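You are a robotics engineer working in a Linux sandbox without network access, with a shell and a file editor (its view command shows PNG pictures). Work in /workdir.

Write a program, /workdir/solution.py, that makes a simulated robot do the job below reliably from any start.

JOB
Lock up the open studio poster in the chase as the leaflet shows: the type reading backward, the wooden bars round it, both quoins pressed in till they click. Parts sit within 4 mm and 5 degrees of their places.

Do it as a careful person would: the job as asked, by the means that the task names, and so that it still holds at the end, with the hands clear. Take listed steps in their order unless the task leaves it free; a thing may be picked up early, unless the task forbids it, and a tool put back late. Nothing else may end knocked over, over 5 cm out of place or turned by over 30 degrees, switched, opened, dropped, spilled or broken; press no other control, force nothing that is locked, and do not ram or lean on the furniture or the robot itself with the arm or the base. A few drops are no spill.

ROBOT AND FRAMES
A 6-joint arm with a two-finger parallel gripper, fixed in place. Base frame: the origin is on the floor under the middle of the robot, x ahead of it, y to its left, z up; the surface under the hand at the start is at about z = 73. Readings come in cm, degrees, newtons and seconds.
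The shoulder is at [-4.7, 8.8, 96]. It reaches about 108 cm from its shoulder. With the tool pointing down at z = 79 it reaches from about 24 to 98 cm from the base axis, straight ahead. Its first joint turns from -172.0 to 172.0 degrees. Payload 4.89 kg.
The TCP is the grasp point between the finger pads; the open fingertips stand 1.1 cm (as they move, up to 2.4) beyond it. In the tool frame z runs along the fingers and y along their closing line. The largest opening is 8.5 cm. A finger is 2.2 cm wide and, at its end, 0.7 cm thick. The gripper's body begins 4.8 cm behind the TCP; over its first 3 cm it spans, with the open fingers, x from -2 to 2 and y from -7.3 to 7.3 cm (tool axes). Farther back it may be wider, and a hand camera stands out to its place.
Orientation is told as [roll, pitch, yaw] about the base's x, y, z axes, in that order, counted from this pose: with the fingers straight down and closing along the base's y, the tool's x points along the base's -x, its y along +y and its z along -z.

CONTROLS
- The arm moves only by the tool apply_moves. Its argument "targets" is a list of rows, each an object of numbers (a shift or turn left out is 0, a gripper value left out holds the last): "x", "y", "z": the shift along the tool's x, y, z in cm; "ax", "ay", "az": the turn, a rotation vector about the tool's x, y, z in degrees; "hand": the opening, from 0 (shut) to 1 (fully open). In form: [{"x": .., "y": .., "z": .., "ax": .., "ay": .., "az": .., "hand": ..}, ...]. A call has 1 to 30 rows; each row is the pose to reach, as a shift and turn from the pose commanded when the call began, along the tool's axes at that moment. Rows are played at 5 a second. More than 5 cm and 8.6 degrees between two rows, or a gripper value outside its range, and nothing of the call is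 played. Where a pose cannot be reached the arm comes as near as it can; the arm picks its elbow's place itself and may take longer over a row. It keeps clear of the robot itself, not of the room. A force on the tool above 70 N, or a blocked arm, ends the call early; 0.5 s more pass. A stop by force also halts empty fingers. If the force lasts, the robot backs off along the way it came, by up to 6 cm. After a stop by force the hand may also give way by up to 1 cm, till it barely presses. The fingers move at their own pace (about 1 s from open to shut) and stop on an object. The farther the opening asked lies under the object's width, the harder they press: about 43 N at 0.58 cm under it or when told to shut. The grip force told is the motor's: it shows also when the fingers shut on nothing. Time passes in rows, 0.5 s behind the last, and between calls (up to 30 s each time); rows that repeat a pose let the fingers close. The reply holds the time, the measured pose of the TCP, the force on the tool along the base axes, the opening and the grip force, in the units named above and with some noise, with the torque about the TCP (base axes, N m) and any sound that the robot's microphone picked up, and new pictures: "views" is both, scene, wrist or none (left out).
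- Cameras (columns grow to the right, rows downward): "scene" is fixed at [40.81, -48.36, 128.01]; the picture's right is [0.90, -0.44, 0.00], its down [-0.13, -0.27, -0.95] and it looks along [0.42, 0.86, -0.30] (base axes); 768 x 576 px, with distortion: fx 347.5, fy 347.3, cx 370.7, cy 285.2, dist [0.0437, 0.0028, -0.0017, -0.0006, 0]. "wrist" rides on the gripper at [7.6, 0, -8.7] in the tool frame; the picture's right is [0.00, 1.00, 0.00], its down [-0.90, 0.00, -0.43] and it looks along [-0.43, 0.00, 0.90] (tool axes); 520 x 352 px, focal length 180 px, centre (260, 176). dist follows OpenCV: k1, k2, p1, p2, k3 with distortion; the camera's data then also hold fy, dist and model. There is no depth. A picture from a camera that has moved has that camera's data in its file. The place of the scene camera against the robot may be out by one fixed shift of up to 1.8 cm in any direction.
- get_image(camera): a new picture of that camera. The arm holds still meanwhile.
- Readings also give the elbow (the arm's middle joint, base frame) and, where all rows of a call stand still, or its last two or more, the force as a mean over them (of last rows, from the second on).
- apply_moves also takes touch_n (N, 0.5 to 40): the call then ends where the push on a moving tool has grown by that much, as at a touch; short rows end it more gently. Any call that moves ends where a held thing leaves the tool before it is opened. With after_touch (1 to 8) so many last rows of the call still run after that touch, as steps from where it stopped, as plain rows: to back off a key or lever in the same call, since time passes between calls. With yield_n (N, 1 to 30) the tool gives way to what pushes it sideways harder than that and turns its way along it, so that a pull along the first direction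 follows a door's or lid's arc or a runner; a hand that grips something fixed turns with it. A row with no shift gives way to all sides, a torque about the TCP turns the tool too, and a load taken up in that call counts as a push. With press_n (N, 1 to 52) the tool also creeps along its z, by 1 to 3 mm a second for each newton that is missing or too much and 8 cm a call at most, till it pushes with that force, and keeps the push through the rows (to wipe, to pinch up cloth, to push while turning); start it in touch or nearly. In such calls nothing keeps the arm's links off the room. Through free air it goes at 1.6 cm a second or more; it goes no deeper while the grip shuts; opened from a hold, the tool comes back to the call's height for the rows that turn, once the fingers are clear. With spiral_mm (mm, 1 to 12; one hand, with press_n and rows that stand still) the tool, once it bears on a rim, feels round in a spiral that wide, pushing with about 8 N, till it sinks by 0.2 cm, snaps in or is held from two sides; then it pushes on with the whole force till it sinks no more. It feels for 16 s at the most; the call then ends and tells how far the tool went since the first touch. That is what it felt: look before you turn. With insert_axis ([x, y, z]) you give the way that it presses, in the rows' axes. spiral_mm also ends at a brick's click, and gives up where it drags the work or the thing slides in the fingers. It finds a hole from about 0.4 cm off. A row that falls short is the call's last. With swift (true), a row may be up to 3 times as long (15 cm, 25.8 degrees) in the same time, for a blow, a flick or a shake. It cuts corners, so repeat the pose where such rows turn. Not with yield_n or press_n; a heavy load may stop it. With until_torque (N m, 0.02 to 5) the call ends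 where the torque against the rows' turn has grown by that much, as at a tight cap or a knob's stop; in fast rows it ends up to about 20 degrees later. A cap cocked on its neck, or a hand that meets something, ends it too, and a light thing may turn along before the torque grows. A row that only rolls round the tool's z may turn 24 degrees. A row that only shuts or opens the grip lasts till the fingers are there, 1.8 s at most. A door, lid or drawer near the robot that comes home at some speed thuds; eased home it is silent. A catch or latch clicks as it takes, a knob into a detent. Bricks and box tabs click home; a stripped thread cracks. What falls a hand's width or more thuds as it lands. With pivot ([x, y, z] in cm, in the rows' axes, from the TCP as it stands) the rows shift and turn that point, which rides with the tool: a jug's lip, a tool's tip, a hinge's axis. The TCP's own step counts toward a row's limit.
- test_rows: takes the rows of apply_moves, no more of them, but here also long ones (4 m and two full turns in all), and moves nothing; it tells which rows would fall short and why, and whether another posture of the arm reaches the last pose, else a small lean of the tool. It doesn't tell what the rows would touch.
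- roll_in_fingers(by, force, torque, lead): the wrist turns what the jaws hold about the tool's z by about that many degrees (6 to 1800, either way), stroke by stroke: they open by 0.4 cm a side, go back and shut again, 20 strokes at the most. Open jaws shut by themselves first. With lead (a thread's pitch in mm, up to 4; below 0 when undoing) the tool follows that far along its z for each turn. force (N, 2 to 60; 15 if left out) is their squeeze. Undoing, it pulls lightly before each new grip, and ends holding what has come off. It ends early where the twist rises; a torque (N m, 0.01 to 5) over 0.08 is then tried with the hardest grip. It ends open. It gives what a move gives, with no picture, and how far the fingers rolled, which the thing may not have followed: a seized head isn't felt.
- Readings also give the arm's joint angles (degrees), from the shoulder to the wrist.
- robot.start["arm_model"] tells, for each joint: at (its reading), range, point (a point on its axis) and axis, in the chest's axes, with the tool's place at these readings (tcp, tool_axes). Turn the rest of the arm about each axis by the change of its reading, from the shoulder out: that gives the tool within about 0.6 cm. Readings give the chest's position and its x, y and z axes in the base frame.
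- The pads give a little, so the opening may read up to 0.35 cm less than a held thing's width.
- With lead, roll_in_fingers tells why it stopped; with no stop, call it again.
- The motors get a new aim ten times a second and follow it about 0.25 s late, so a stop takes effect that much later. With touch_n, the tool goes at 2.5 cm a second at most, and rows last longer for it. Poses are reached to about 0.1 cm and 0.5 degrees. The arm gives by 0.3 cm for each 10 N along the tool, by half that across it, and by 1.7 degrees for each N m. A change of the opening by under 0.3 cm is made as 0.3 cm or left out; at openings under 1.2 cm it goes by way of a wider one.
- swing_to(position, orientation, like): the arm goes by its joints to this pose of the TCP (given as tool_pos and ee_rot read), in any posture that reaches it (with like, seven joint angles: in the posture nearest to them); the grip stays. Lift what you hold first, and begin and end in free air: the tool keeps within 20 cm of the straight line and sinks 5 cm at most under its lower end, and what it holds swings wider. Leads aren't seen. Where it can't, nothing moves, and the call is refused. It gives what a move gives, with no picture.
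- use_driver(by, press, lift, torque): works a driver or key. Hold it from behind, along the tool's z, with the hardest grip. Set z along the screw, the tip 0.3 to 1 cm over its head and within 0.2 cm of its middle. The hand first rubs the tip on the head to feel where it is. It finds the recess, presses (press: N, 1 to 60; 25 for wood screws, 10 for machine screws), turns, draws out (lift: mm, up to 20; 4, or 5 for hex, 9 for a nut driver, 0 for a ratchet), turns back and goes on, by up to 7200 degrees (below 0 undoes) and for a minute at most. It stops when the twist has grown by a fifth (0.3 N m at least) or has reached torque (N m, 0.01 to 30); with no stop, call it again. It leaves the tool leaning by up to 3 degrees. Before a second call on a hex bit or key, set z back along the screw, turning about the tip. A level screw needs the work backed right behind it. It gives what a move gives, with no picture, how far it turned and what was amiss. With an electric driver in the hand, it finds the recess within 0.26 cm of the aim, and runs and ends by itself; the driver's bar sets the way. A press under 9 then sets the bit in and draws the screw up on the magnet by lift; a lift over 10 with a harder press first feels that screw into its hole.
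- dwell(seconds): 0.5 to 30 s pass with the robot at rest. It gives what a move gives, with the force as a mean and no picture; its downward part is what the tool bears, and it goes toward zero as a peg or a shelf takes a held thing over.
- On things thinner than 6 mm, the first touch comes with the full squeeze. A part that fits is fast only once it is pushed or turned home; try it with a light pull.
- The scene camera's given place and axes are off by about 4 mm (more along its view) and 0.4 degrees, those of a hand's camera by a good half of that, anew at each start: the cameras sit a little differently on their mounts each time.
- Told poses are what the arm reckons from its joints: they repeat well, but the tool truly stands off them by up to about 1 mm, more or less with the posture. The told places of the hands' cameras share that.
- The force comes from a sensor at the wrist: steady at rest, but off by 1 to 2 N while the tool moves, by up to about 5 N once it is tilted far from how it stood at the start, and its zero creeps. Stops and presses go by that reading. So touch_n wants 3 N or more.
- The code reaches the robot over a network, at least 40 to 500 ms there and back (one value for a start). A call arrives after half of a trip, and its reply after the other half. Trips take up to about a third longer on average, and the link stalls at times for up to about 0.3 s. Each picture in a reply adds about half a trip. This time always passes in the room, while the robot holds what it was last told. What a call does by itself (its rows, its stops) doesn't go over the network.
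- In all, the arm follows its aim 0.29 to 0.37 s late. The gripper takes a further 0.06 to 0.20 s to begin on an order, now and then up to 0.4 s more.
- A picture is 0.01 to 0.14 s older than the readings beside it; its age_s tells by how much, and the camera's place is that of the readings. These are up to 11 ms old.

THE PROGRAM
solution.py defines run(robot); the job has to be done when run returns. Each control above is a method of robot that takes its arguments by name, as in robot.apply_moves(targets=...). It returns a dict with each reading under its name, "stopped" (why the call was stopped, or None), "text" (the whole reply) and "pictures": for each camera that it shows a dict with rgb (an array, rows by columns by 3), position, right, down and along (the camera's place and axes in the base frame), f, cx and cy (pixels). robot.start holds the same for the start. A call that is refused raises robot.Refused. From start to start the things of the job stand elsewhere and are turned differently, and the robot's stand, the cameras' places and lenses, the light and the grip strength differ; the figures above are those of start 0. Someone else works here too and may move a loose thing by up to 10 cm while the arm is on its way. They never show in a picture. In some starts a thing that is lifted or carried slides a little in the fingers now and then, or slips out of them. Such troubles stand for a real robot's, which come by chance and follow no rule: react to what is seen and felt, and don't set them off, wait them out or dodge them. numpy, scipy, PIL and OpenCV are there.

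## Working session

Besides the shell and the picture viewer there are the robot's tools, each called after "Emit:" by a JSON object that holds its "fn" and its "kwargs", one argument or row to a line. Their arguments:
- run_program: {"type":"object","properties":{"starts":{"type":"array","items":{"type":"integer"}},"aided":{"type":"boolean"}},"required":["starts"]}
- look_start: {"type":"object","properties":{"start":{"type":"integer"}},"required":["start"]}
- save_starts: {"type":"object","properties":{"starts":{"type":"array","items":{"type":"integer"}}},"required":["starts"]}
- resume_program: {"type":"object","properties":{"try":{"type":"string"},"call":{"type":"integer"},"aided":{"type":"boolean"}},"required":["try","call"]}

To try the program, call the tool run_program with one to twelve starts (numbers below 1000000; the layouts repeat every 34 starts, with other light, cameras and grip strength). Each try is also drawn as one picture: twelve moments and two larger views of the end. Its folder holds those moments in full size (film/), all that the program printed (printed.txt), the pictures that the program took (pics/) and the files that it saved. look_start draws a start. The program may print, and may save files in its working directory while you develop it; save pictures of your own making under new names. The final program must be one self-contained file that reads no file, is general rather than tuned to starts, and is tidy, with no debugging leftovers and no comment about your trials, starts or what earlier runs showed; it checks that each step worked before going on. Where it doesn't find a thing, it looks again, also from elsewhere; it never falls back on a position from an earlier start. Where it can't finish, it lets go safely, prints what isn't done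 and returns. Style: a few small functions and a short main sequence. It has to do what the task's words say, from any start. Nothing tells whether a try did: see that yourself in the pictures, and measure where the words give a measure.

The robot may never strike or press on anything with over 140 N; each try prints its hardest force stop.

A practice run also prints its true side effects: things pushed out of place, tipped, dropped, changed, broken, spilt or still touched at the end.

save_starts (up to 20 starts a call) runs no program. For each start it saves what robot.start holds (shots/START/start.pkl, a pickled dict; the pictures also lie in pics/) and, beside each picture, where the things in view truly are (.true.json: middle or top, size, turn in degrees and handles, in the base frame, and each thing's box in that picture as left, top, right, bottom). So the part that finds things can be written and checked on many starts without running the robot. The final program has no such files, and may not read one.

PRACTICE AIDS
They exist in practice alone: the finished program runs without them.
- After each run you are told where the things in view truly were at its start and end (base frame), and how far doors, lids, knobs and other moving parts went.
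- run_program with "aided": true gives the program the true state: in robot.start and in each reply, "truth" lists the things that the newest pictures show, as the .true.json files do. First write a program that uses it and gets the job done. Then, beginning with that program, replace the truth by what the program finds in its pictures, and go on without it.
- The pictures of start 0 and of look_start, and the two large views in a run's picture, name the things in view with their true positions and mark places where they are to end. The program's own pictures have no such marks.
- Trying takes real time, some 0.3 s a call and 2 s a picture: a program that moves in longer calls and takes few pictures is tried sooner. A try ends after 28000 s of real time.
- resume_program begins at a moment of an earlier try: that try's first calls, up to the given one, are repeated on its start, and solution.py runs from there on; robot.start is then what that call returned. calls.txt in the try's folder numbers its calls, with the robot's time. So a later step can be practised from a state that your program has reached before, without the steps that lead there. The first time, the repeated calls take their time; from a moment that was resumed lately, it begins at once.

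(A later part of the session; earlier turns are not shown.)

```bash
cd /workdir && cat solution.py | head -400
```

```text
"""Lock up the OPEN STUDIO poster forme in the chase, step by step as the leaflet shows.

Units are cm, degrees and newtons; poses are 4 x 4 matrices.
Chase frame: origin in the middle of the bed, x along the lines of type, y away from the quoins.
Part frames: origin in the middle of the underside, axes as the part lies in the chase.
Hand frame: origin at the TCP, x away from the camera, y along the closing line, z up the fingers.
"""
import functools
import itertools

import cv2
import numpy as np
from scipy.optimize import least_squares
from scipy.spatial.transform import Rotation


class Trouble(Exception):
    """A step that did not work."""


# ---------------------------------------------------------------- geometry

def pose(x=0.0, y=0.0, z=0.0, yaw=0.0, pitch=0.0, roll=0.0):
    cy, cp, cr = np.cos(np.radians([yaw, pitch, roll]))
    sy, sp, sr = np.sin(np.radians([yaw, pitch, roll]))
    return np.array([[cy * cp, cy * sp * sr - sy * cr, cy * sp * cr + sy * sr, x],
                     [sy * cp, sy * sp * sr + cy * cr, sy * sp * cr - cy * sr, y],
                     [-sp, cp * sr, cp * cr, z],
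                     [0, 0, 0, 1]])


def unpose(T):
    """The arguments of pose() that give T."""
    angles = [np.arctan2(T[1, 0], T[0, 0]), -np.arcsin(np.clip(T[2, 0], -1, 1)), np.arctan2(T[2, 1], T[2, 2])]
    return np.r_[T[:3, 3], np.degrees(angles)]


inv = np.linalg.inv


def apply(T, points):
    return np.asarray(points, float) @ T[:3, :3].T + T[:3, 3]


def wrap(angle, period=360):
    return (angle + period / 2) % period - period / 2


def raised(T, height):
    return pose(z=height) @ T


def corners(box):
    return np.array(list(itertools.product(*zip(*box))), float)


# ---------------------------------------------------------------- the parts

class Shape:
    """A rigid thing made of boxes (low corner, high corner), with an optional raised letter on the first box."""

    def __init__(self, name, colour, boxes, letter=(), symmetric=True):
        self.name, self.colour, self.symmetric = name, colour, symmetric
        self.boxes = np.array(boxes, float)
        self.size = self.boxes[0, 1] - self.boxes[0, 0]
        self.letter = [np.array(ring, float) for ring in letter]
        self.solids = list(self.boxes)
        if letter:
            points = np.vstack(self.letter)
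            self.solids.append([np.r_[points.min(0), 0], np.r_[points.max(0), self.size[2] + RELIEF]])
        self.corners = np.vstack([corners(box) for box in self.solids])
        samples = []
        for (x0, y0, z0), (x1, y1, z1) in self.boxes:
            samples += edge_samples([(x0, y0), (x1, y0), (x1, y1), (x0, y1)], z0, z1, 1)
        for ring in self.letter:
            samples += edge_samples(ring, self.size[2], self.size[2] + RELIEF, -1)
        self.points, self.tangents, self.faces_a, self.faces_b, self.signs = map(np.array, zip(*samples))


def edge_samples(ring, z0, z1, sign):
    """Points on the edges of a prism over an anticlockwise ring, with their direction and both faces' normals."""
    ring, up, samples = np.array(ring, float), np.array([0.0, 0, 1]), []
    steps = np.roll(ring, -1, 0) - ring
    along = np.c_[steps / np.linalg.norm(steps, axis=1)[:, None], np.zeros(len(ring))]
    out = np.cross(along, up)
    for i, start in enumerate(ring):
        edges = [(np.r_[start, z0], np.r_[steps[i], 0], out[i], -up), (np.r_[start, z1], np.r_[steps[i], 0], out[i], up),
                 (np.r_[start, z0], up * (z1 - z0), out[i], out[i - 1])]
        for origin, step, face_a, face_b in edges:
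            length = np.linalg.norm(step)
            if length > 0.45:
                count = int(np.clip(length / 0.3, 1, 40))
                for s in np.linspace(0.22, length - 0.22, count) if count > 1 else [length / 2]:
                    samples.append((origin + step * s / length, step / length, face_a, face_b, sign))
    return samples


def slab(width, depth, height, z=0.0):
    return (-width / 2, -depth / 2, z), (width / 2, depth / 2, z + height)


def half_turned(points):
    return points + [(-x, -y) for x, y in points]


def octagon(x, y, cut):
    return half_turned([(x, cut - y), (x, y - cut), (x - cut, y), (cut - x, y)])


def block(name, width, *letter, symmetric=False):
    return Shape(name, "wood", [slab(width, 5.0, 2.0)], letter, symmetric)


RELIEF = 0.3
STAR = block("star", 3.0, [((0.72, 1.43)[k % 2] * np.cos(k * np.pi / 6), (0.72, 1.43)[k % 2] * np.sin(k * np.pi / 6))
                           for k in range(12)], symmetric=True)
TYPE_O = block("letter O", 4.2, octagon(1.9, 2.3, 0.82), octagon(1.15, 1.55, 0.38)[::-1], symmetric=True)
TYPE_I = block("letter I", 1.8, half_turned([(0.375, -2.3), (0.375, 2.3)]), symmetric=True)
TYPE_N = block("letter N", 4.6, half_turned([(-2.1, -2.3), (-1.35, -2.3), (-1.35, -1.93), (1.35, 0.77), (1.35, -2.3),
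                                             (2.1, -2.3)]), symmetric=True)
TYPE_S = block("letter S", 3.4, half_turned([(1.5, 0.25), (1.5, 1.65), (0.8, 2.3), (-0.8, 2.3), (-1.5, 1.65), (-1.5, 0.85),
                                             (-0.75, 0.85), (-0.75, 1.33), (-0.5, 1.55), (0.5, 1.55), (0.75, 1.33),
                                             (0.75, 0.75)]), symmetric=True)
TYPE_P = block("letter P", 3.2, [(0.65, -2.3), (1.4, -2.3), (1.4, 2.3), (-0.55, 2.3), (-1.4, 1.45), (-1.4, 0.3),
                                 (-0.55, -0.57), (0.65, -0.57)],
               [(0.65, 0.18), (-0.25, 0.18), (-0.65, 0.6), (-0.65, 1.15), (-0.25, 1.55), (0.65, 1.55)])
TYPE_E = block("letter E", 2.8, [(-1.2, -2.3), (1.2, -2.3), (1.2, 2.3), (-1.2, 2.3), (-1.2, 1.55), (0.45, 1.55), (0.45, 0.375),
                                 (-0.85, 0.375), (-0.85, -0.375), (0.45, -0.375), (0.45, -1.55), (-1.2, -1.55)])
TYPE_T = block("letter T", 3.6, [(-0.375, -2.3), (0.375, -2.3), (0.375, 1.55), (1.6, 1.55), (1.6, 2.3), (-1.6, 2.3),
                                 (-1.6, 1.55), (-0.375, 1.55)])
TYPE_U = block("letter U", 3.8, [(-0.9, -2.3), (0.9, -2.3), (1.7, -1.5), (1.7, 2.3), (0.95, 2.3), (0.95, -1.17), (0.57, -1.55),
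                                 (-0.57, -1.55), (-0.95, -1.17), (-0.95, 2.3), (-1.7, 2.3), (-1.7, -1.5)])
TYPE_D = block("letter D", 4.0, [(-0.75, -2.3), (1.8, -2.3), (1.8, 2.3), (-0.75, 2.3), (-1.8, 1.25), (-1.8, -1.25)],
               [(1.05, -1.55), (-0.42, -1.55), (-1.05, -0.92), (-1.05, 0.92), (-0.42, 1.55), (1.05, 1.55)])
BAR = Shape("furniture bar", "red", [slab(20.8, 2.0, 1.6)])
REGLET = Shape("reglet", "wood", [slab(20.8, 1.2, 1.6)])
STICK = Shape("side stick", "brown", [slab(16.8, 1.6, 1.6)])
QUOIN = Shape("quoin", "brass", [slab(5.0, 1.6, 1.4), slab(3.6, 1.2, 0.8, z=1.4)])

UPPER_LINE = [STAR, TYPE_N, TYPE_E, TYPE_P, TYPE_O, STAR]
LOWER_LINE = [TYPE_O, TYPE_I, TYPE_D, TYPE_U, TYPE_T, TYPE_S]
BLOCKS = list(dict.fromkeys(UPPER_LINE + LOWER_LINE))

HALF_X, HALF_Y, WALL, WALL_TOP, BED = 12.15, 8.53, 1.35, 1.2, 0.6
RIBS, RIB_LENGTH = (-8.75, -3.25, 3.25, 8.75), 1.4
OUTER_X, OUTER_Y = HALF_X + WALL, HALF_Y + WALL
CHASE = Shape("chase", "grey", [((-OUTER_X, y, 0), (OUTER_X, y + WALL, WALL_TOP)) for y in (HALF_Y, -OUTER_Y)]
              + [((x, -OUTER_Y, 0), (x + WALL, OUTER_Y, WALL_TOP)) for x in (HALF_X, -OUTER_X)]
              + [((x - 0.18, -HALF_Y, 0), (x + 0.18, RIB_LENGTH - HALF_Y, WALL_TOP)) for x in RIBS])
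CHASE.solids.append(slab(2 * OUTER_X, 2 * OUTER_Y, BED, z=-BED))
LEAFLET = Shape("leaflet", "grey", [((-21, 0, 0), (21, 20, 33))])
LEAFLET_LEAN, TABLE_Z = 29, 73.0
SHAPES, TABLE_HALF = BLOCKS + [BAR, REGLET, STICK, QUOIN], (60, 48)


# ---------------------------------------------------------------- the arm

OPEN, PAD = 8.5, 1.1  # largest opening, half a finger's width
BASE_AXIS, SHOULDER_Z, SIDE_OFFSET, WRIST_LINK, HAND_LENGTH, ARM_LENGTH = np.array([6.0, 0]), 96.0, 13.4, 10.0, 24.2, 80.8


def tip_length(opening):
    """How far the fingertips stand beyond the TCP."""
    return np.interp(opening, [0, 1.7, 3.4, 5.1, 6.8, OPEN], [2.40, 2.44, 2.33, 2.06, 1.67, 1.10])


def bearing(point):
    """The first joint's angle that puts the wrist over a point."""
    x, y = point[:2] - BASE_AXIS
    return np.degrees(np.arctan2(y, x) - np.arcsin(SIDE_OFFSET / max(np.hypot(x, y), SIDE_OFFSET)))


def reachable(hand, slack=0.0):
    wrist = apply(hand, [0, 0, HAND_LENGTH])
    plane = pose(*BASE_AXIS, SHOULDER_Z, bearing(wrist))
    link = np.cross(plane[:3, 1], hand[:3, 2])
    link /= np.linalg.norm(link)
    forearm_end = apply(inv(plane), wrist - WRIST_LINK * link)
    last_joint = np.degrees(np.arccos(np.clip(link @ hand[:3, 0], -1, 1)))
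    return 20 < forearm_end[0] and np.hypot(forearm_end[0], forearm_end[2]) < ARM_LENGTH + slack and last_joint < 166 + 2 * slack


def unwound(hand):
    """The arguments of pose() for a hand, with the yaw that the last joint reaches without passing its stop."""
    values = unpose(hand)
    facing = bearing(apply(hand, [0, 0, HAND_LENGTH]))
    values[3] = facing + wrap(values[3] - facing)
    return values


class Arm:
    """Moves the hand to poses in the base frame, never winding the wrist through its stop."""

    def __init__(self, robot):
        self.robot, self.reply, self.grip = robot, robot.start, OPEN
        self.aim = self.hand

    @property
    def hand(self):
        return pose(*self.reply["tool_pos"], *self.reply["ee_rot"][::-1])

    @property
    def opening(self):
        return self.reply["gripper_width"]

    def move(self, goal, grip=None, step=4.0, hold=0, **options):
        """Go to a pose in steps of at most `step` cm. Tells whether the hand got there unhindered."""
        start, end = unwound(self.aim), unwound(goal)
        count = int(max(1, np.ceil(np.linalg.norm((end - start)[:3]) / step), np.ceil(np.linalg.norm((end - start)[3:]) / 8)))
        if count + hold > 30:
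            return (self.move(pose(*(start + end) / 2), grip, step, **options)
                    and self.move(goal, grip, step, hold, **options))
        self.grip = self.grip if grip is None else float(np.clip(grip, 0, OPEN))
        rows = []
        for i in range(1, count + hold + 1):
            delta = inv(self.aim) @ pose(*(start + (end - start) * min(1, i / count)))
            values = np.r_[delta[:3, 3], Rotation.from_matrix(delta[:3, :3]).as_rotvec(degrees=True)] * ([-1, 1, -1] * 2)
            rows.append(dict(zip(("x", "y", "z", "ax", "ay", "az"), values.tolist()), hand=self.grip / OPEN))
        try:
            self.reply = self.robot.apply_moves(targets=rows, **options)
        except self.robot.Refused as refusal:
            raise Trouble(f"the robot refused a move ({refusal})") from refusal
        return self.track(start, end)

    def track(self, start, end):
        """Keep up with the pose that the robot takes as commanded, which the next rows count from."""
        now, way = unpose(self.hand), (end - start)[:3]
        if self.reply["stopped"] and way.any():
            end = start + (end - start) * np.clip((now - start)[:3] @ way / (way @ way), 0, 1)
        error = np.r_[(now - end)[:3], wrap((now - end)[3:])]
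        astray = np.linalg.norm(error[:3]) > 1.5 or np.abs(error[3:]).max() > 4
        loaded = np.linalg.norm(self.reply["force"]) > 4.5
        self.aim = pose(*(end + error * (1 if astray else 0 if loaded else 0.2)))
        return not (self.reply["stopped"] or astray)

        self.move(self.aim, opening, hold=2)

    def feel(self, goal, force=4.0, step=0.15):
        """Creep toward a pose. Tells whether something was touched on the way."""
        return not self.move(goal, step=step, touch_n=force)


# ---------------------------------------------------------------- pictures

NOMINAL_MOUNT = pose(-7.6, 0, 8.7, pitch=-25.5) @ np.array([[0.0, 1, 0, 0], [1, 0, 0, 0], [0, 0, -1, 0], [0, 0, 0, 1]])


def hand_boxes(opening):
    """Boxes in the hand frame that hold the fingers, their links and the gripper's body."""
    tip, boxes = tip_length(opening), [((-2, -7.3, 4.8), (2, 7.3, 8))]
    for inner, outer, half, z0, z1 in ((0, 0.65, PAD, 0, 0.55), (0, 1.4, PAD, 0.55, 4), (-0.3, 3.5, 1.9, 3.7, 9)):
        for side in (-1, 1):
            y0, y1 = sorted((side * (opening / 2 + inner), side * (opening / 2 + outer)))
            boxes.append(((-half, y0, z0 - tip), (half, y1, z1 - tip)))
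    return np.array(boxes)


def warmth(rgb):
    return np.log((rgb[..., 0] + 6.0) / (rgb[..., 2] + 6.0))


def sample(image, uv):
    uv = np.nan_to_num(uv, nan=-99).astype(np.float32)
    return cv2.remap(image, uv[..., 0], uv[..., 1], cv2.INTER_LINEAR)


class View:
    """A picture of the hand's camera, placed by the arm's own reading and the camera's mount."""

    def __init__(self, arm, mount):
        picture = arm.reply["pictures"]["wrist"]
        self.rgb, self.hand, self.mount = picture["rgb"].astype(np.float32), arm.hand, mount
        self.focal, self.centre = picture["f"], np.array([picture["cx"], picture["cy"]]) - 0.5
        self.free = np.zeros(self.rgb.shape[:2], np.float32)
        self.free[2:-2, 2:-2] = 1
        for box in hand_boxes(arm.opening) + [[-0.08] * 3, [0.08] * 3]:
            cv2.fillConvexPoly(self.free, self.outline(self.hand, box).round().astype(np.int32), 0)

    @property
    def eye(self):
        return (self.hand @ self.mount)[:3, 3]

    def project(self, points):
        seen = apply(inv(self.hand @ self.mount), points)
        return self.focal * seen[..., :2] / np.maximum(seen[..., 2:], 0.5) + self.centre

    def outline(self, T, box):
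        return cv2.convexHull(self.project(apply(T, corners(box))).astype(np.float32))[:, 0]

    def on_level(self, uv, z):
        """Where the rays through some pixels meet a level plane."""
        rays = np.c_[(uv - self.centre) / self.focal, np.ones(len(uv))] @ (self.hand @ self.mount)[:3, :3].T
        return self.eye + rays * ((z - self.eye[2]) / np.minimum(rays[:, 2:], -0.05))


def plan_grid(frame, half_x, half_y, cell):
    """A regular grid of points in a frame's xy plane: x along the columns, y along the rows."""
    x, y = np.meshgrid(np.arange(-half_x, half_x + cell / 2, cell), np.arange(-half_y, half_y + cell / 2, cell))
    return apply(frame, np.dstack([x, y, 0 * x]))


def hidden(points, eye, boxes, backed):
    """Which points have one of the boxes between them and the eye or, where `backed`, behind them."""
    rays = (eye - points)[:, None] + 1e-9
    a, b = (boxes[:, 0] + 0.01 - points[:, None]) / rays, (boxes[:, 1] - 0.01 - points[:, None]) / rays
    enter, leave = np.minimum(a, b).max(2), np.maximum(a, b).min(2)
    return ((leave > enter) & ((leave > 0) | backed[:, None])).any(1)


def find_edges(view, image, shape, T, reach, wanted):
    """Match a shape's outlines with steps in an image: model points, the pixels found and the outlines' normals."""
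    eye = apply(inv(T), view.eye)
    facing_a, facing_b = (((eye - shape.points) * normals).sum(1) > 0 for normals in (shape.faces_a, shape.faces_b))
    keep = (facing_a != facing_b) & wanted & ~hidden(shape.points, eye, shape.boxes, shape.signs > 0)
    points, tangents, outward = shape.points[keep], shape.tangents[keep], (shape.faces_a + shape.faces_b)[keep]
    if not len(points):
        return points, points[:, :2], points[:, :2], 0
    uv = view.project(apply(T, points))
    along = view.project(apply(T, points + 0.01 * tangents)) - uv
    along /= np.linalg.norm(along, axis=1, keepdims=True) + 1e-9
    normal = along[:, ::-1] * [1, -1]
    normal *= np.sign(((view.project(apply(T, points + 0.01 * outward)) - uv) * normal).sum(1, keepdims=True))
    offsets = np.arange(-reach - 0.5, reach + 0.6, 0.25)
    lines = uv[:, None] + normal[:, None] * offsets[:, None]
    profile = sum(sample(image, lines + along[:, None] * s) for s in (-1, 0, 1)) / 3
    steps = np.maximum((profile[:, :-4] - profile[:, 4:]) * shape.signs[keep, None], 0)
    peak = (steps * (1 - 0.4 * (offsets[2:-2] / reach) ** 2)).argmax(1)
    weights = np.maximum(steps - 0.6 * steps[np.arange(len(peak)), peak, None], 0) * (abs(np.arange(steps.shape[1]) - peak[:, None]) < 6)
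    found = uv + normal * ((weights @ offsets[2:-2]) / (weights.sum(1) + 1e-9))[:, None]
    in_sight = sample(view.free, lines).min(1) > 0.99
    good = in_sight & (steps.max(1) > 5) & (peak > 0) & (peak < steps.shape[1] - 1)
    return points[good], found[good], normal[good], in_sight.sum()


def fit_edges(views, images, shape, place, spread, reaches, wanted=True):
    """Adjust the parameters of place(), a pose, till the shape's outlines lie on the images' edges.

    Returns the pose and the share of the outlines in sight that then lie on an edge.
    """
    values, share = np.zeros(len(spread)), 0.0
    for reach in reaches:
        T = place(values)
        matches = [find_edges(view, image, shape, T, reach, wanted) for view, image in zip(views, images)]
        if sum(len(match[0]) for match in matches) < 8:
            return T, 0.0

        def misses(trial):
            T = place(trial)
            return np.concatenate([((view.project(apply(T, points)) - found) * normal).sum(1)
                                   for view, (points, found, normal, _) in zip(views, matches)] + [0.3 * trial / spread])
        result = least_squares(misses, values, loss="cauchy", f_scale=reach / 4, x_scale=spread, max_nfev=8)
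        values = result.x
        share = (abs(result.fun[:-len(values)]) < 0.8).sum() / sum(match[3] for match in matches)
    return place(values), share


# ---------------------------------------------------------------- finding the chase

def table_bearing(scene):
    """The direction in which the fixed camera sees the blue table."""
    points = plan_grid(pose(z=73), 120, 120, 1.5).reshape(-1, 3)
    points = points[(abs(np.hypot(*points[:, :2].T) - 85) < 35) & ((points - scene["position"]) @ scene["along"] > 10)]
    seen = (points - scene["position"]) @ np.array([scene["right"], scene["down"], scene["along"]]).T
    uv = scene["f"] * seen[:, :2] / seen[:, 2:] + [scene["cx"], scene["cy"]]
    rgb = sample(scene["rgb"].astype(np.float32), uv[None])[0]
    points, blueness = points[rgb.sum(1) > 90], -warmth(rgb[rgb.sum(1) > 90])
    x, y = points[blueness > np.percentile(blueness, 88) - 0.07, :2].mean(0) - BASE_AXIS
    return np.degrees(np.arctan2(y, x))


def best_match(view, features, template, frame, turns):
    """Search the level of a frame, round its origin, for a template with cells of 0.5 cm. Returns a pose and a score."""
    matches = []
    for turn in turns:
        grid = plan_grid(frame @ pose(yaw=turn), 45, 45, 0.5)
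        plan = sample(features.astype(np.float32), view.project(grid))
        plan[::2, ::2] += 0.05  # a blank area must not match
        scores = cv2.matchTemplate(plan, template.astype(np.float32), cv2.TM_CCOEFF_NORMED)
        row, column = np.unravel_index(scores.argmax(), scores.shape)
        middle = grid[row + template.shape[0] // 2, column + template.shape[1] // 2]
        matches.append((pose(*middle, unpose(frame)[3] + turn), scores.max()))
    return max(matches, key=lambda match: match[1])


def spot_chase(view):
    """Search a picture for a dark frame round a pale bed on the blue table."""
    local = abs(plan_grid(pose(), OUTER_X + 1.5, OUTER_Y + 1.5, 0.5))
    inside, within = ((local[..., 0] < x) & (local[..., 1] < y) for x, y in ((HALF_X, HALF_Y), (OUTER_X, OUTER_Y)))
    template = np.dstack([np.select([inside, within], [0.4, -0.6]), np.where(within, 0, -0.9)])
    features = np.dstack([np.log(view.rgb.mean(2) + 6), 2 * warmth(view.rgb)])
    frame = pose(*view.hand[:2, 3], TABLE_Z + BED + 0.8, unpose(view.hand)[3] - 90)
    chase, score = best_match(view, features, template, frame, range(-88, 90, 4))
    return raised(chase, -0.8), score


def spot_leaflet(view, maps, chase):
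    """Search a picture for the foot of the leaflet, a long white edge on the blue table behind the chase."""
    x, y, _ = plan_grid(pose(), LEAFLET.size[0] / 2 + 3, 2, 0.5).transpose(2, 0, 1)
    template = np.sign(y) * (abs(x) < LEAFLET.size[0] / 2) - 2.0 * (abs(x) > LEAFLET.size[0] / 2) * (y > 0)
```

```bash
cd /workdir && cat > /tmp/mont.py <<'E'
import sys,glob,cv2,numpy as np
ims=[]
for d in sorted(glob.glob(sys.argv[1])):
    f=sorted(glob.glob(d+'/pics/*_wrist.png'))[-1]
    im=cv2.imread(f); cv2.putText(im,d.split('/')[-1],(5,18),0,0.6,(0,255,255),2); ims.append(im)
while len(ims)%3: ims.append(ims[0]*0)
cv2.imwrite(sys.argv[2],np.vstack([np.hstack(ims[i:i+3]) for i in range(0,len(ims),3)]))
E
python3 /tmp/mont.py 'runs/036_start*' /tmp/m036.png; for d in runs/036_start*; do echo "== $d"; cat $d/printed.txt; done; ls runs/036_start20/film
```

```text
== runs/036_start20
Trying again: the letter O left the fingers.
Trying again: the letter U left the fingers.
Trying again: the quoin left the fingers.
The forme is locked up.
== runs/036_start21
The forme is locked up.
== runs/036_start22
Trying again: the letter D has shifted in the fingers.
The forme is locked up.
== runs/036_start23
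The forme is locked up.
== runs/036_start24
The forme is locked up.
== runs/036_start25
Trying again: the fingers missed the letter I.
The forme is locked up.
== runs/036_start26
Trying again: the fingers met something on their way to the furniture bar.
The forme is locked up.
== runs/036_start27
The forme is locked up.
== runs/036_start28
The forme is locked up.
== runs/036_start29
Trying again: the star did not come up.
Trying again: the letter D did not come up.
Trying again: the quoin left the fingers.
Trying again: the quoin left the fingers.
The forme is locked up.
== runs/036_start30
Trying again: the fingers missed the quoin.
The forme is locked up.
== runs/036_start31
The forme is locked up.
00_0s.png
01_41s.png
02_79s.png
03_121s.png
04_174s.png
05_245s.png
06_305s.png
07_423s.png
08_584s.png
09_719s.png
10_845s.png
11_974s.png
```

View /tmp/m036.png

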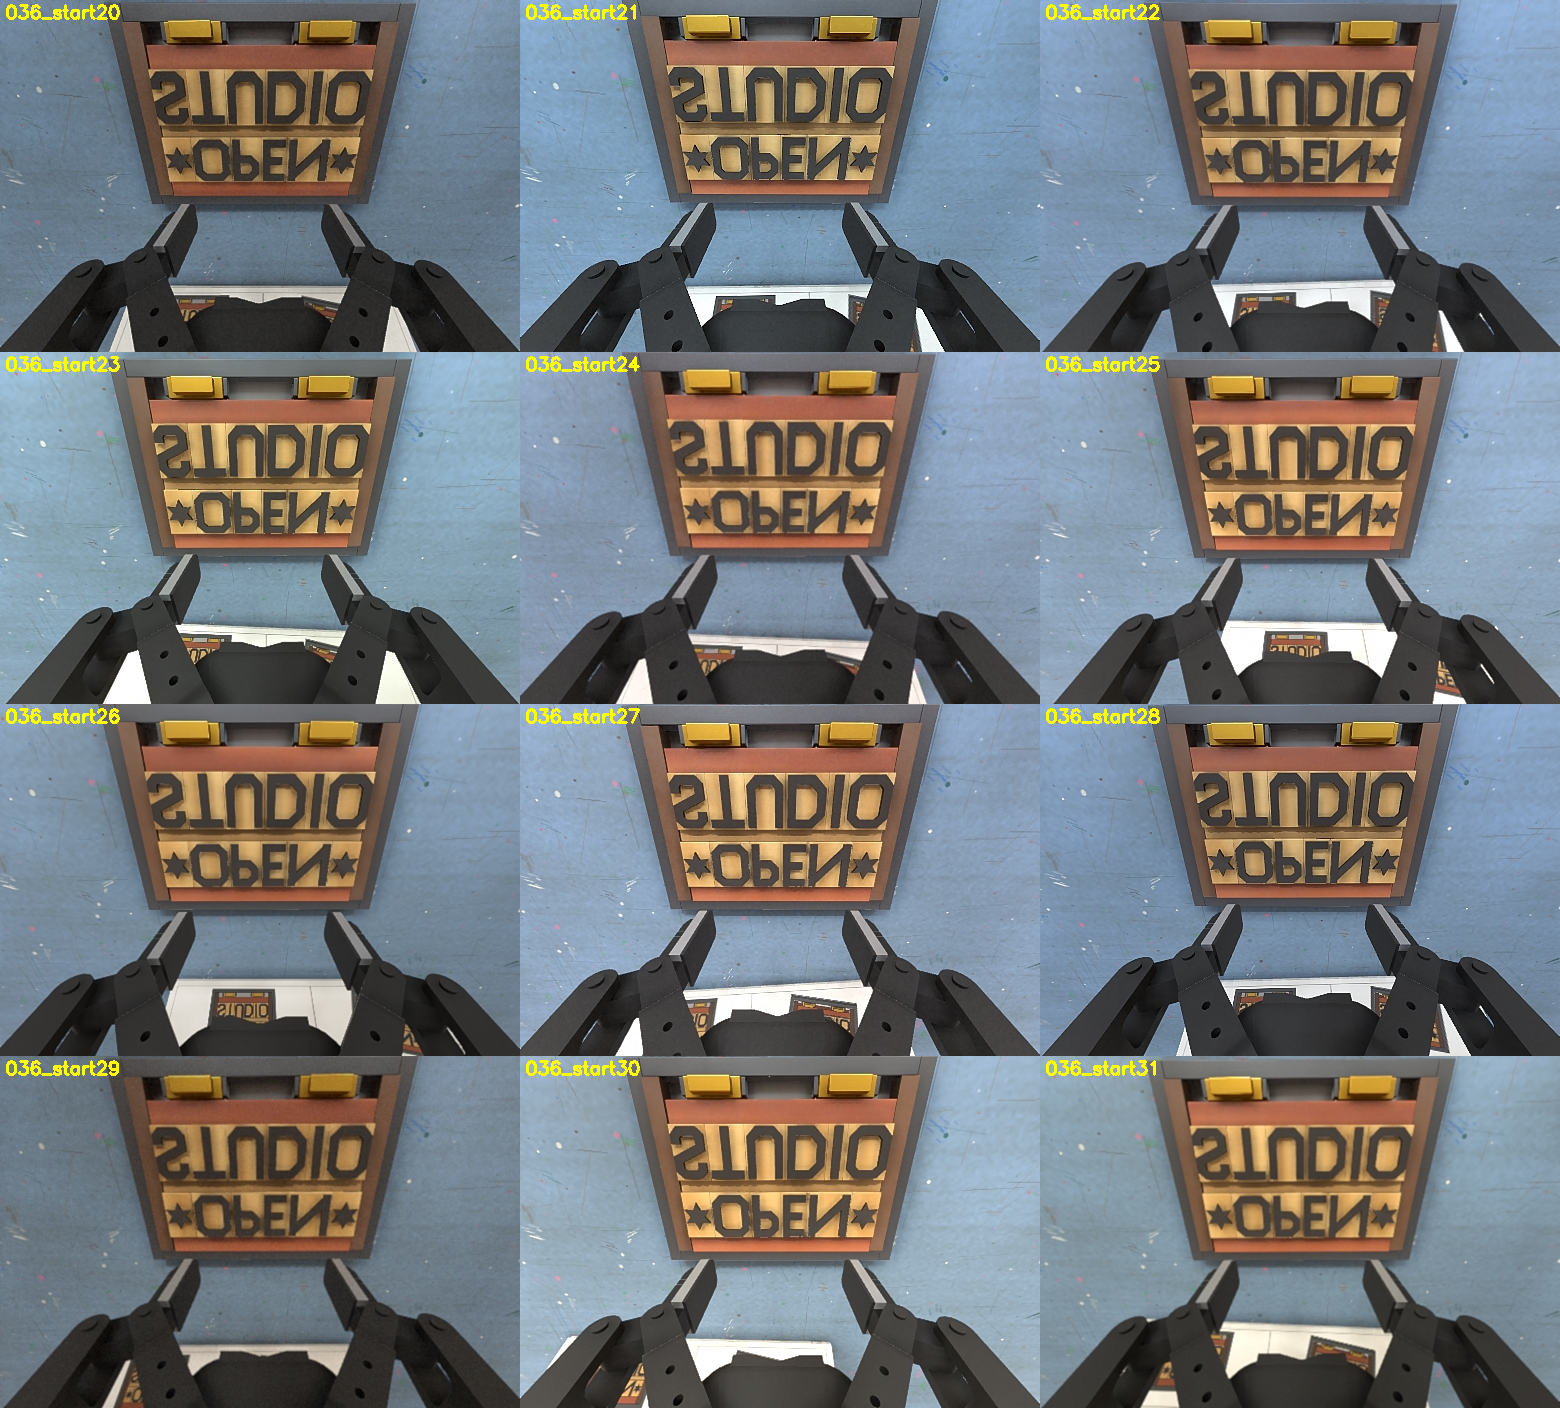

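```bash
cd /workdir && sed -n 400,800p solution.py
```

```text
    template = np.sign(y) * (abs(x) < LEAFLET.size[0] / 2) - 2.0 * (abs(x) > LEAFLET.size[0] / 2) * (y > 0)
    paper = maps["grey"] * (view.rgb.mean(2) > np.median(view.rgb.mean(2)[maps["table"] > 0.9]))
    return best_match(view, paper - maps["table"], template, chase @ pose(y=50, z=-BED), range(-40, 41, 2))


def darkness(view):
    return cv2.GaussianBlur(255 - view.rgb.mean(2), (0, 0), 0.5)


def chase_outlines():
    """The chase's edge samples that lie on its inner or outer contours, not on seams between its boxes."""
    (x, y, z), level = abs(CHASE.points).T, CHASE.tangents[:, 2] == 0
    ribs_and_ends = (x < HALF_X + 0.01) & (y < HALF_Y + 0.01) & (CHASE.points[:, 1] > 0.1 - HALF_Y)
    outer = (np.isclose(x, OUTER_X) | np.isclose(y, OUTER_Y)) & (z > 0)
    return level & (outer | ribs_and_ends | np.isclose(y, HALF_Y) & (x < HALF_X))


def fit_chase(views, rough):
    """Fit the chase's place and turn on the table, and with several views also the mount of the camera.

    Shadows of the walls make false fits, so the places round the best fit are tried as well.
    Returns the share of the outline that was found, the chase's pose and the mount.
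    """
    images = [darkness(view) for view in views]
    spread = np.array([2, 2, 4] + [0.3, 0.3, 0.3, 0.4, 0.4, 0.4] * (len(views) > 1))

    def fit(start):
        def place(values):
            for view in views:
                view.mount = NOMINAL_MOUNT @ pose(*values[3:])
            return start @ pose(values[0], values[1], 0, values[2])
        chase, share = fit_edges(views, images, CHASE, place, spread, (8, 6, 4, 3, 2, 2), chase_outlines())
        return share, chase, views[0].mount
    best = fit(rough)
    for _ in range(2):
        best = max([best] + [fit(best[1] @ pose(x, y)) for x, y in ((0, -1), (0, 1), (-1, 0), (1, 0))], key=lambda result: result[0])
    return best


# ---------------------------------------------------------------- finding the parts

# log ratios red/green and green/blue, against the white of the chase's bed
HUES = {"table": (-0.18, -0.14), "grey": (0.02, 0.01), "wood": (0.22, 0.44), "red": (0.51, 0.30), "brown": (0.23, 0.19),
        "brass": (0.32, 1.0)}
CONTRASTS = {"wood": (1, 0, -1), "red": (1, -1.5, 0.5), "brown": (1.6, -2.2, 0.6), "brass": (0, 1, -1)}
CELL = 0.25


class Part:
    """A shape at a pose, seen from some distance; `examined` if views from several sides have shown how it lies."""

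    def __init__(self, shape, T, distance=0.0):
        self.shape, self.T, self.distance, self.examined = shape, T, distance, False

    @property
    def middle(self):
        return apply(self.T, [0, 0, self.shape.size[2] / 2])

    @property
    def corners(self):
        return apply(self.T, self.shape.corners)

    @property
    def points(self):
        return apply(self.T, self.shape.points)

    def lies_on(self, level):
        return abs(self.corners[:, 2].min() - level) < 0.01 and abs(self.T[2, :3]).max() > 0.9999

    def is_at(self, T, distance, angle=4):
        offset = unpose(inv(T) @ self.T)
        turn = wrap(offset[3], 180 if self.shape.symmetric else 360)
        return max(np.hypot(*offset[:2]), 0.7 * abs(offset[2])) < distance and abs(turn) < angle and abs(offset[4:]).max() < 2 * angle

    def covers(self, point, margin=0.0):
        outline = cv2.convexHull(self.corners[:, :2].astype(np.float32))
        return cv2.pointPolygonTest(outline, (float(point[0]), float(point[1])), True) > -margin

    def overlaps(self, other):
        return self.covers(other.middle, 0.6) or other.covers(self.middle, 0.6)


def gap(points, parts):
    """The least distance between some points and some parts, counted up to 3 cm."""
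    least = 3.0
    for part in parts:
        local = apply(inv(part.T), points[points[:, 2] < part.corners[:, 2].max() + 3])
        for low, high in part.shape.solids:
            least = np.linalg.norm(np.maximum(np.maximum(low - local, local - high), 0), axis=1).min(initial=least)
    return least


def hues(rgb):
    return -np.diff(np.log(rgb + 6), axis=-1)


def contrast(view, colour):
    """An image in which things of a colour are brighter than what is likely to lie round them."""
    balance = np.exp([-view.white[0], 0, view.white[1]])
    return cv2.GaussianBlur(view.rgb @ (balance * CONTRASTS[colour]).astype(np.float32), (0, 0), 0.5)


def even_contrast(view, colour):
    """The same, but with the faces of brass alike, which range from nearly black to glaring white."""
    image = contrast(view, colour)
    if colour == "brass":
        image = np.minimum(100 * image / (cv2.GaussianBlur(view.rgb[..., 1], (0, 0), 0.5) + 8) + 50 * view.maps["glare"], 45)
    return image


def colour_maps(view):
    """For each colour, how surely each pixel shows it."""
    hue = hues(cv2.GaussianBlur(view.rgb, (0, 0), 0.6)) - view.white
    distances = ((hue[..., None, :] - np.array(list(HUES.values()), np.float32)) ** 2).sum(-1)
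    weights = np.exp((distances.min(-1, keepdims=True) - distances) / 0.01)
    maps = dict(zip(HUES, (weights * view.free[..., None] / weights.sum(-1, keepdims=True)).astype(np.float32).transpose(2, 0, 1).copy()))
    warm = contrast(view, "wood")
    inked = maps["wood"] * np.clip(2 - 3 * warm / np.maximum(cv2.dilate(warm, np.ones((7, 7))), 1), 0, 1)
    glare = np.clip((view.rgb[..., 1] - 205) / 20, 0, 1) * cv2.dilate(cv2.erode(maps["brass"], np.ones((2, 2))), np.ones((31, 31)))
    brass = cv2.morphologyEx(np.maximum(maps["brass"], glare), cv2.MORPH_CLOSE, np.ones((5, 5)))
    return dict(maps, wood=maps["wood"] - inked, ink=maps["grey"] + maps["brown"] + inked, brass=brass, glare=glare, seen=view.free)


def resting(shape, roll=0.0, pitch=0.0):
    """The pose of a shape that lies on one of its faces, centred on the origin."""
    points = apply(pose(roll=roll, pitch=pitch), shape.corners)
    return pose(*-(points.min(0) + points.max(0))[:2] / 2, -points[:, 2].min(), 0, pitch, roll)


@functools.cache
def templates(shape, roll):
    """Top views of a resting shape at many turns: its poses, and where its own colour, its letter and its surroundings show."""
    half = int(np.hypot(*shape.size[:2]) / 2 / CELL) + 4
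    turns = np.arange(0, 180 if shape.symmetric and not roll else 360, 5 if half < 25 else 2)
    poses, pictures = [pose(yaw=turn) @ resting(shape, roll) for turn in turns], []
    for T in poses:
        def pixels(points):
            return ((apply(T, points)[:, :2] / CELL + half + 0.5) * 4 - 0.5).round().astype(np.int32)
        body, letter = np.zeros((2, 8 * half + 4, 8 * half + 4), np.float32)
        for box in shape.boxes:
            cv2.fillConvexPoly(body, cv2.convexHull(pixels(corners(box))), 1)
        faces = [16 * body / body.sum(), letter]
        if shape.letter:
            cv2.fillPoly(letter, [pixels(np.c_[ring, 0 * ring[:, 0]]) for ring in shape.letter], 1)
            faces = [8 * face / face.sum() for face in (body - letter, letter)]
        rim = cv2.dilate(body, cv2.getStructuringElement(cv2.MORPH_ELLIPSE, (25, 25))) - body
        pictures.append(cv2.resize(np.dstack(faces + [rim * 16 / body.sum()]), None, fx=0.25, fy=0.25, interpolation=cv2.INTER_AREA))
    return poses, np.array(pictures)


def spot_shape(plan, shape, roll):
    """Where a plan of colour maps looks like a resting shape: (score, row, column, pose) for each place."""
    poses, pictures = templates(shape, roll)
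    half, own, seen = pictures.shape[1] // 2, plan[shape.colour], plan["seen"]
    layers = np.pad(np.dstack([2 * own - seen, 2 * plan["ink"] - seen, -0.3 * own]), [(half, half), (half, half), (0, 0)])
    coloured = cv2.blur(own, (17, 17)) > 0.1 if shape.letter else cv2.blur(own, (5, 5)) > 0.7
    likely = coloured & (cv2.blur(plan["table"], (41, 41)) > 0.15)
    rows, columns = np.nonzero(likely) if half < 25 else 2 * np.array(np.nonzero(likely[::2, ::2]))
    if not len(rows):
        return []
    windows = np.lib.stride_tricks.sliding_window_view(layers, pictures.shape[1:])[:, :, 0]
    scores = np.vstack([windows[rows[i:i + 200], columns[i:i + 200]].reshape(-1, pictures[0].size) @ pictures.reshape(len(poses), -1).T
                        for i in range(0, len(rows), 200)])
    best, found = scores.max(1), []
    while best.max() > (0.12 if half < 25 else 0.02):
        i = best.argmax()
        found.append((best[i], rows[i], columns[i], poses[scores[i].argmax()]))
        best[np.hypot(rows - rows[i], columns - columns[i]) < 6] = 0
    return found


def guess_parts(view, level):
    """Rough poses, with scores, of the parts that lie on the open table: upright or, a quoin, also on its side."""
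    reach, guesses = 1.2 * (view.eye[2] - level), []
    uv = view.project(plan_grid(pose(*view.hand[:2, 3], level + 1.6), reach, reach, CELL))
    plan = {name: sample(image, uv) for name, image in view.maps.items()}
    for shape, roll in [(shape, 0) for shape in SHAPES] + [(QUOIN, 90)]:
        for score, row, column, T in spot_shape(plan, shape, roll):
            height = 2.2 if shape.letter else Part(shape, T).middle[2] + 0.2
            x, y, _ = view.on_level(uv[row, column][None], level + height)[0]
            if np.hypot(x - view.eye[0], y - view.eye[1]) < reach:
                guesses.append((score, Part(shape, pose(x, y, level) @ T, np.linalg.norm(view.eye - [x, y, level]))))
    return sorted(guesses, key=lambda guess: -guess[0])


def fit_part(views, part, place, spread, reaches=(5, 3, 2), wanted=True, imaging=even_contrast):
    """Sharpen a part's pose by its edges. Returns the share of its outline that was found."""
    images = [imaging(view, part.shape.colour) for view in views]
    part.T, share = fit_edges(views, images, part.shape, place, np.array(spread), reaches, wanted)
    return share


def fit_lying(views, part, **options):
    """Shift and turn a part on its level."""
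    spot = pose(*part.middle)
    rest = inv(spot) @ part.T
    return fit_part(views, part, lambda v: spot @ pose(v[0], v[1], 0, v[2]) @ rest, [1, 1, 6], **options)


def fit_freely(views, part):
    """Shift, lift, turn and tilt a part. A long one is not rolled, since that hardly shows."""
    start, rolls = part.T, part.shape.size[0] < 10
    return fit_part(views, part, lambda v: start @ pose(*v[:5], v[5] * rolls), [1, 1, 1, 6, 8, 8], (8, 6, 4, 3, 2))


def spot_parts(view, level):
    """The parts that a picture shows on the table. Of those that would take the same room, the best fit counts.

    A part at the picture's rim or by the fingers may be cut off, and counts as seen from farther away.
    """
    fitted, parts, clear = [], [], cv2.erode(view.free, np.ones((15, 15)))
    for score, part in guess_parts(view, level):
        if sum(other.overlaps(part) for _, other in fitted) < 4:
            fitted.append((fit_lying([view], part) + score / 2, part))
    for score, part in sorted(fitted, key=lambda pair: -pair[0]):
        if score > 0.73 and not any(other.overlaps(part) for other in parts):
            part.distance += 15 * (sample(clear, view.project(part.corners)[None]).min() < 0.5)
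            parts.append(part)
    return parts


# ---------------------------------------------------------------- finding a part that may lie anyhow

CUBE = Rotation.create_group("O").as_matrix()


@functools.cache
def skin(shape):
    """Points spread over a shape's surface, the area round each as an outward vector, and which of them are inked."""
    points, areas = [], []
    for box, axis, side in itertools.product(shape.boxes, range(3), (0, 1)):
        counts = np.where(np.arange(3) == axis, 1, np.ceil((box[1] - box[0]) / (shape.size.prod() ** (1 / 3) / 6))).astype(int)
        cell = (box[1] - box[0]) / counts
        for index in np.ndindex(*counts):
            point = box[0] + cell * (index + np.where(np.arange(3) == axis, side, 0.5))
            if sum(np.all((low - 0.01 < point) & (point < high + 0.01)) for low, high in shape.boxes) == 1:
                points.append(point)
                areas.append(np.eye(3)[axis] * (2 * side - 1) * cell.prod() / cell[axis])
    inked = np.array([area[2] > 0 and sum(cv2.pointPolygonTest(ring.astype(np.float32), (x, y), False) > 0 for ring in shape.letter) == 1
                      for (x, y, _), area in zip(points, areas)])
    flanks = (shape.signs < 0) & (shape.faces_b[:, 2] > 0)
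    return (np.vstack([points + inked[:, None] * [0, 0, RELIEF], shape.points[flanks] - [0, 0, RELIEF / 2]]),
            np.vstack([areas, shape.faces_a[flanks] * RELIEF / 3]), np.r_[inked, np.ones(flanks.sum(), bool)])


def explained(view, parts):
    """How well each pixel is accounted for by the table, the grey chase, some known parts or the room beyond the table."""
    names, drawn = ["table", "ink", "wood", "red", "brown", "brass", "seen"], np.full(view.free.shape, 6, np.uint8)
    table = cv2.findNonZero(cv2.erode(np.uint8(view.maps["table"] > 0.9), np.ones((3, 3))))
    if table is not None:
        cv2.fillConvexPoly(drawn, cv2.convexHull(table), 0)
    for part in sorted(parts, key=lambda part: -np.linalg.norm(part.middle - view.eye)):
        for box in part.shape.boxes if part.shape.colour in names else ():
            cv2.fillConvexPoly(drawn, view.outline(part.T, box).round().astype(np.int32), names.index(part.shape.colour))
        for z in (0, RELIEF) if part.shape.letter and part.T[:3, 2] @ (view.eye - part.middle) > 0 else ():
            rings = [view.project(apply(part.T, np.insert(ring, 2, part.shape.size[2] + z, 1))) for ring in part.shape.letter]
            cv2.fillPoly(drawn, [ring.round().astype(np.int32) for ring in rings], 1)
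    maps = dict(view.maps, table=view.maps["table"] + view.maps["grey"])
    return np.minimum(sum(maps[name] * cv2.dilate(np.float32(drawn == i), np.ones((3, 3))) for i, name in enumerate(names)), 1)


class Search:
    """Weighs many poses of a shape at once by what they add to the known things in some views."""

    def __init__(self, views, shape, others, level):
        self.views, self.shape, self.origin = views, shape, views[0].eye[:2] - 60
        self.gains = [[view.maps[name] - known for name in (shape.colour, "ink")] for view in views for known in [explained(view, others)]]
        self.floor = np.full((600, 600), level, np.float32)
        tops = [apply(part.T, corners(box)) for part in others for box in part.shape.solids]
        for top in sorted(tops, key=lambda top: top[:, 2].max()):
            cv2.fillConvexPoly(self.floor, cv2.convexHull(((top[:, :2] - self.origin) * 5).round().astype(np.int32)), top[:, 2].max())
        self.floor = cv2.erode(self.floor, np.ones((3, 3)))

    def settle(self, turns, middles):
        """The poses in which the shape, turned so and with its middle over these points, touches what is below."""
        poses = np.tile(np.eye(4), (len(turns), 1, 1))
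        poses[:, :3, :3], poses[:, :2, 3] = turns, middles - turns[:, :2, 2] * self.shape.size[2] / 2
        points = poses[:, :3] @ np.insert(np.vstack([skin(self.shape)[0][::2], self.shape.corners]), 3, 1, 1).T
        poses[:, 2, 3] = (sample(self.floor, (points[:, :2].transpose(0, 2, 1) - self.origin) * 5) - points[:, 2]).max(1)
        return poses

    def weigh(self, poses, rigour=1.0):
        """The area that each pose accounts for anew, less a share (`rigour`) of the area where the views speak against it."""
        (points, areas, inked), total = skin(self.shape), 0
        for view, (plain, ink) in zip(self.views, self.gains):
            relative = (inv(view.hand @ view.mount) @ poses)[:, :3].astype(np.float32)
            seen = relative @ np.insert(points, 3, 1, 1).T.astype(np.float32)
            facing = np.maximum(-(seen * (relative[..., :3] @ areas.T.astype(np.float32))).sum(1), 0) / np.linalg.norm(seen, axis=1)
            uv = (view.focal * seen[:, :2] / np.maximum(seen[:, 2:], 1)).transpose(0, 2, 1) + view.centre.astype(np.float32)
            total = total + (facing * np.maximum(np.where(inked, sample(ink, uv), sample(plain, uv)), -rigour)).sum(1)
        return total / len(self.views)

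    def best_poses(self, point, radius):
        """Try poses at random round a point, then ever nearer to the best of them."""
        random = np.random.default_rng(0)

        def varied(turns, sway, spin, flips):
            flipped = np.where(random.random((len(turns), 1, 1)) < flips, turns @ random.choice(CUBE, len(turns)), turns)
            return Rotation.from_rotvec(random.normal(size=(len(turns), 3)) * [sway, sway, spin]).as_matrix() @ flipped
        reach = 2 / np.linalg.norm(self.shape.size)
        poses = self.settle(varied(np.tile(np.eye(3), (5000, 1, 1)), reach, 9, 0.5), point[:2] + random.uniform(-radius, radius, (5000, 2)))
        scores = self.weigh(poses, 0)
        for count, step in zip((160, 160, 100, 60, 40, 30, 20, 12, 8, 8), np.geomspace(0.8, 0.08, 10)):
            parents = np.repeat(poses[np.argsort(-scores)[:count]], 2400 // count, axis=0)
            middles = parents[:, :2, 3] + parents[:, :2, 2] * self.shape.size[2] / 2 + random.normal(0, step, (len(parents), 2))
            poses = self.settle(varied(parents[:, :3, :3], step * reach, step * reach, 0.2), middles)
            poses[::2400 // count] = parents[::2400 // count]
            scores = self.weigh(poses, min(1, 50 / count)).reshape(count, -1)
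            poses, scores = poses.reshape(count, -1, 4, 4)[np.arange(count), scores.argmax(1)], scores.max(1)
        return poses[np.argsort(-scores)]

    def flat_poses(self, T):
        """The best of the poses in which the shape lies on one of its faces, with its edges along those of T."""
        k = abs(T[2, :3]).argmax()
        level = Rotation.align_vectors([[0, 0, np.sign(T[2, k])]], [T[:3, k]])[0].as_matrix() @ T[:3, :3]
        poses = self.settle(level @ CUBE, Part(self.shape, T).middle[:2])
        return poses[np.argsort(-self.weigh(poses))[:8]]


def uppermost(shape, T):
    """Of the poses in which a plain bar looks the same as at T, the most upright one."""
    middle, turn = pose(z=shape.size[2] / 2), np.eye(4)
    for turn[:3, :3] in sorted(CUBE, key=lambda turn: -T[2, :3] @ turn[:, 2]) if shape.size[0] > 10 else ():
        if np.allclose(abs(turn[:3, :3]) @ shape.size, shape.size):
            return T @ middle @ turn @ inv(middle)
    return T


def locate_part(views, shape, point, radius, others, level):
    """The part of a shape that views from several sides show round a point, on the table or on other things, or None."""
    search, fitted = Search(views, shape, others, level), []
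    best = search.best_poses(point, radius)
    for poses, fit, bonus in ((best, fit_freely, 0), (np.vstack([search.flat_poses(T) for T in best[:2]]), fit_lying, 0.15)):
        for part in (Part(shape, uppermost(shape, T)) for T in poses):
            share, gain = fit(views, part), search.weigh(part.T[None])[0] / shape.size[:2].prod()
            if fit is fit_lying or gap(part.points, others) < 0.4:
                fitted.append((share + gain + bonus, share, gain, part))
    _, share, gain, part = max(fitted, key=lambda fit: fit[0])
    return part if share > 0.4 and gain > 0.15 else None


# ---------------------------------------------------------------- the bench

def lattice(box, spacing):
    axes = [np.linspace(low, high, int(np.ceil((high - low) / spacing)) + 1) for low, high in zip(*box)]
    return np.array(list(itertools.product(*axes)))


@functools.cache
def hand_points(opening):
    bulk = [((-10.5, -2.8, 7), (0, 2.8, 13)), ((-4, -5, 7.8), (4, 5, 18)), ((-6, -6, 18), (6, 6, 30))]
    return np.vstack([lattice(box, 0.56 if box[0, 2] < 0 else 1.1) for box in hand_boxes(opening)] + [lattice(box, 2.2) for box in bulk])


class Bench:
    """The arm and what is known of the table: the loose parts, the fixed things and the part in the hand."""

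    def __init__(self, robot):
        self.arm, self.mount, self.white = Arm(robot), NOMINAL_MOUNT, None
        self.chase, self.table = None, TABLE_Z
        self.loose, self.fixed, self.leaflet, self.thwarted = [], [], [], []
        self.held, self.width = None, 0.0
        self.bare = np.zeros(plan_grid(pose(), 60, 40, 0.5).shape[:2], np.uint8)

    @property
    def holding(self):
        return self.held is not None and self.arm.opening > self.width - 0.5

    def body(self, hand, opening=OPEN):
        """Points all over the hand and what it holds."""
        points = hand_points(round(opening, 1))
        if self.held:
            points = np.vstack([points, apply(self.held.T, self.held.shape.corners)])
        return apply(hand, points)

    def room(self, hand, opening, but=None):
        """How far the hand at a pose stays from everything; none at all if it cannot be there."""
        points = apply(hand, hand_points(round(opening, 1)))
        if not reachable(hand) or points[:, 2].min() < self.table + 0.1 or gap(points, self.leaflet) < 1.2:
            return 0.0
        return gap(points, [part for part in self.loose + self.fixed if part is not but])

    def shifted(self, T, x, y):
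        """A pose moved along the axes of the chase."""
        return self.chase @ pose(x, y) @ inv(self.chase) @ T

    def lifted(self, hand):
        return raised(hand, max(0.0, self.table + 3.8 - self.body(hand, self.arm.grip)[:, 2].min()))

    def passes(self, way):
        """Whether a way of poses stays within reach and off the leaflet."""
        hands = [pose(*values) for a, b in zip(way, way[1:]) for values in np.linspace(unwound(a), unwound(b), 16)[1:-1]]
        return all(reachable(hand, 0.7) and gap(self.body(hand), self.leaflet) > 1 for hand in hands)

    def ways(self, first, last):
        """Ways between two poses: straight, then by detours ever nearer the robot."""
        yield [first, last]
        for front, narrowing in ((4, 0), (4, -0.1), (14, 0.3)) if self.leaflet else ():
            places = [(hand, *(inv(self.chase) @ hand)[:2, 3]) for hand in (first, last)]
            yield [first, *[raised(self.shifted(hand, -narrowing * x, -max(0, y + front)), 1) for hand, x, y in places], last]
```

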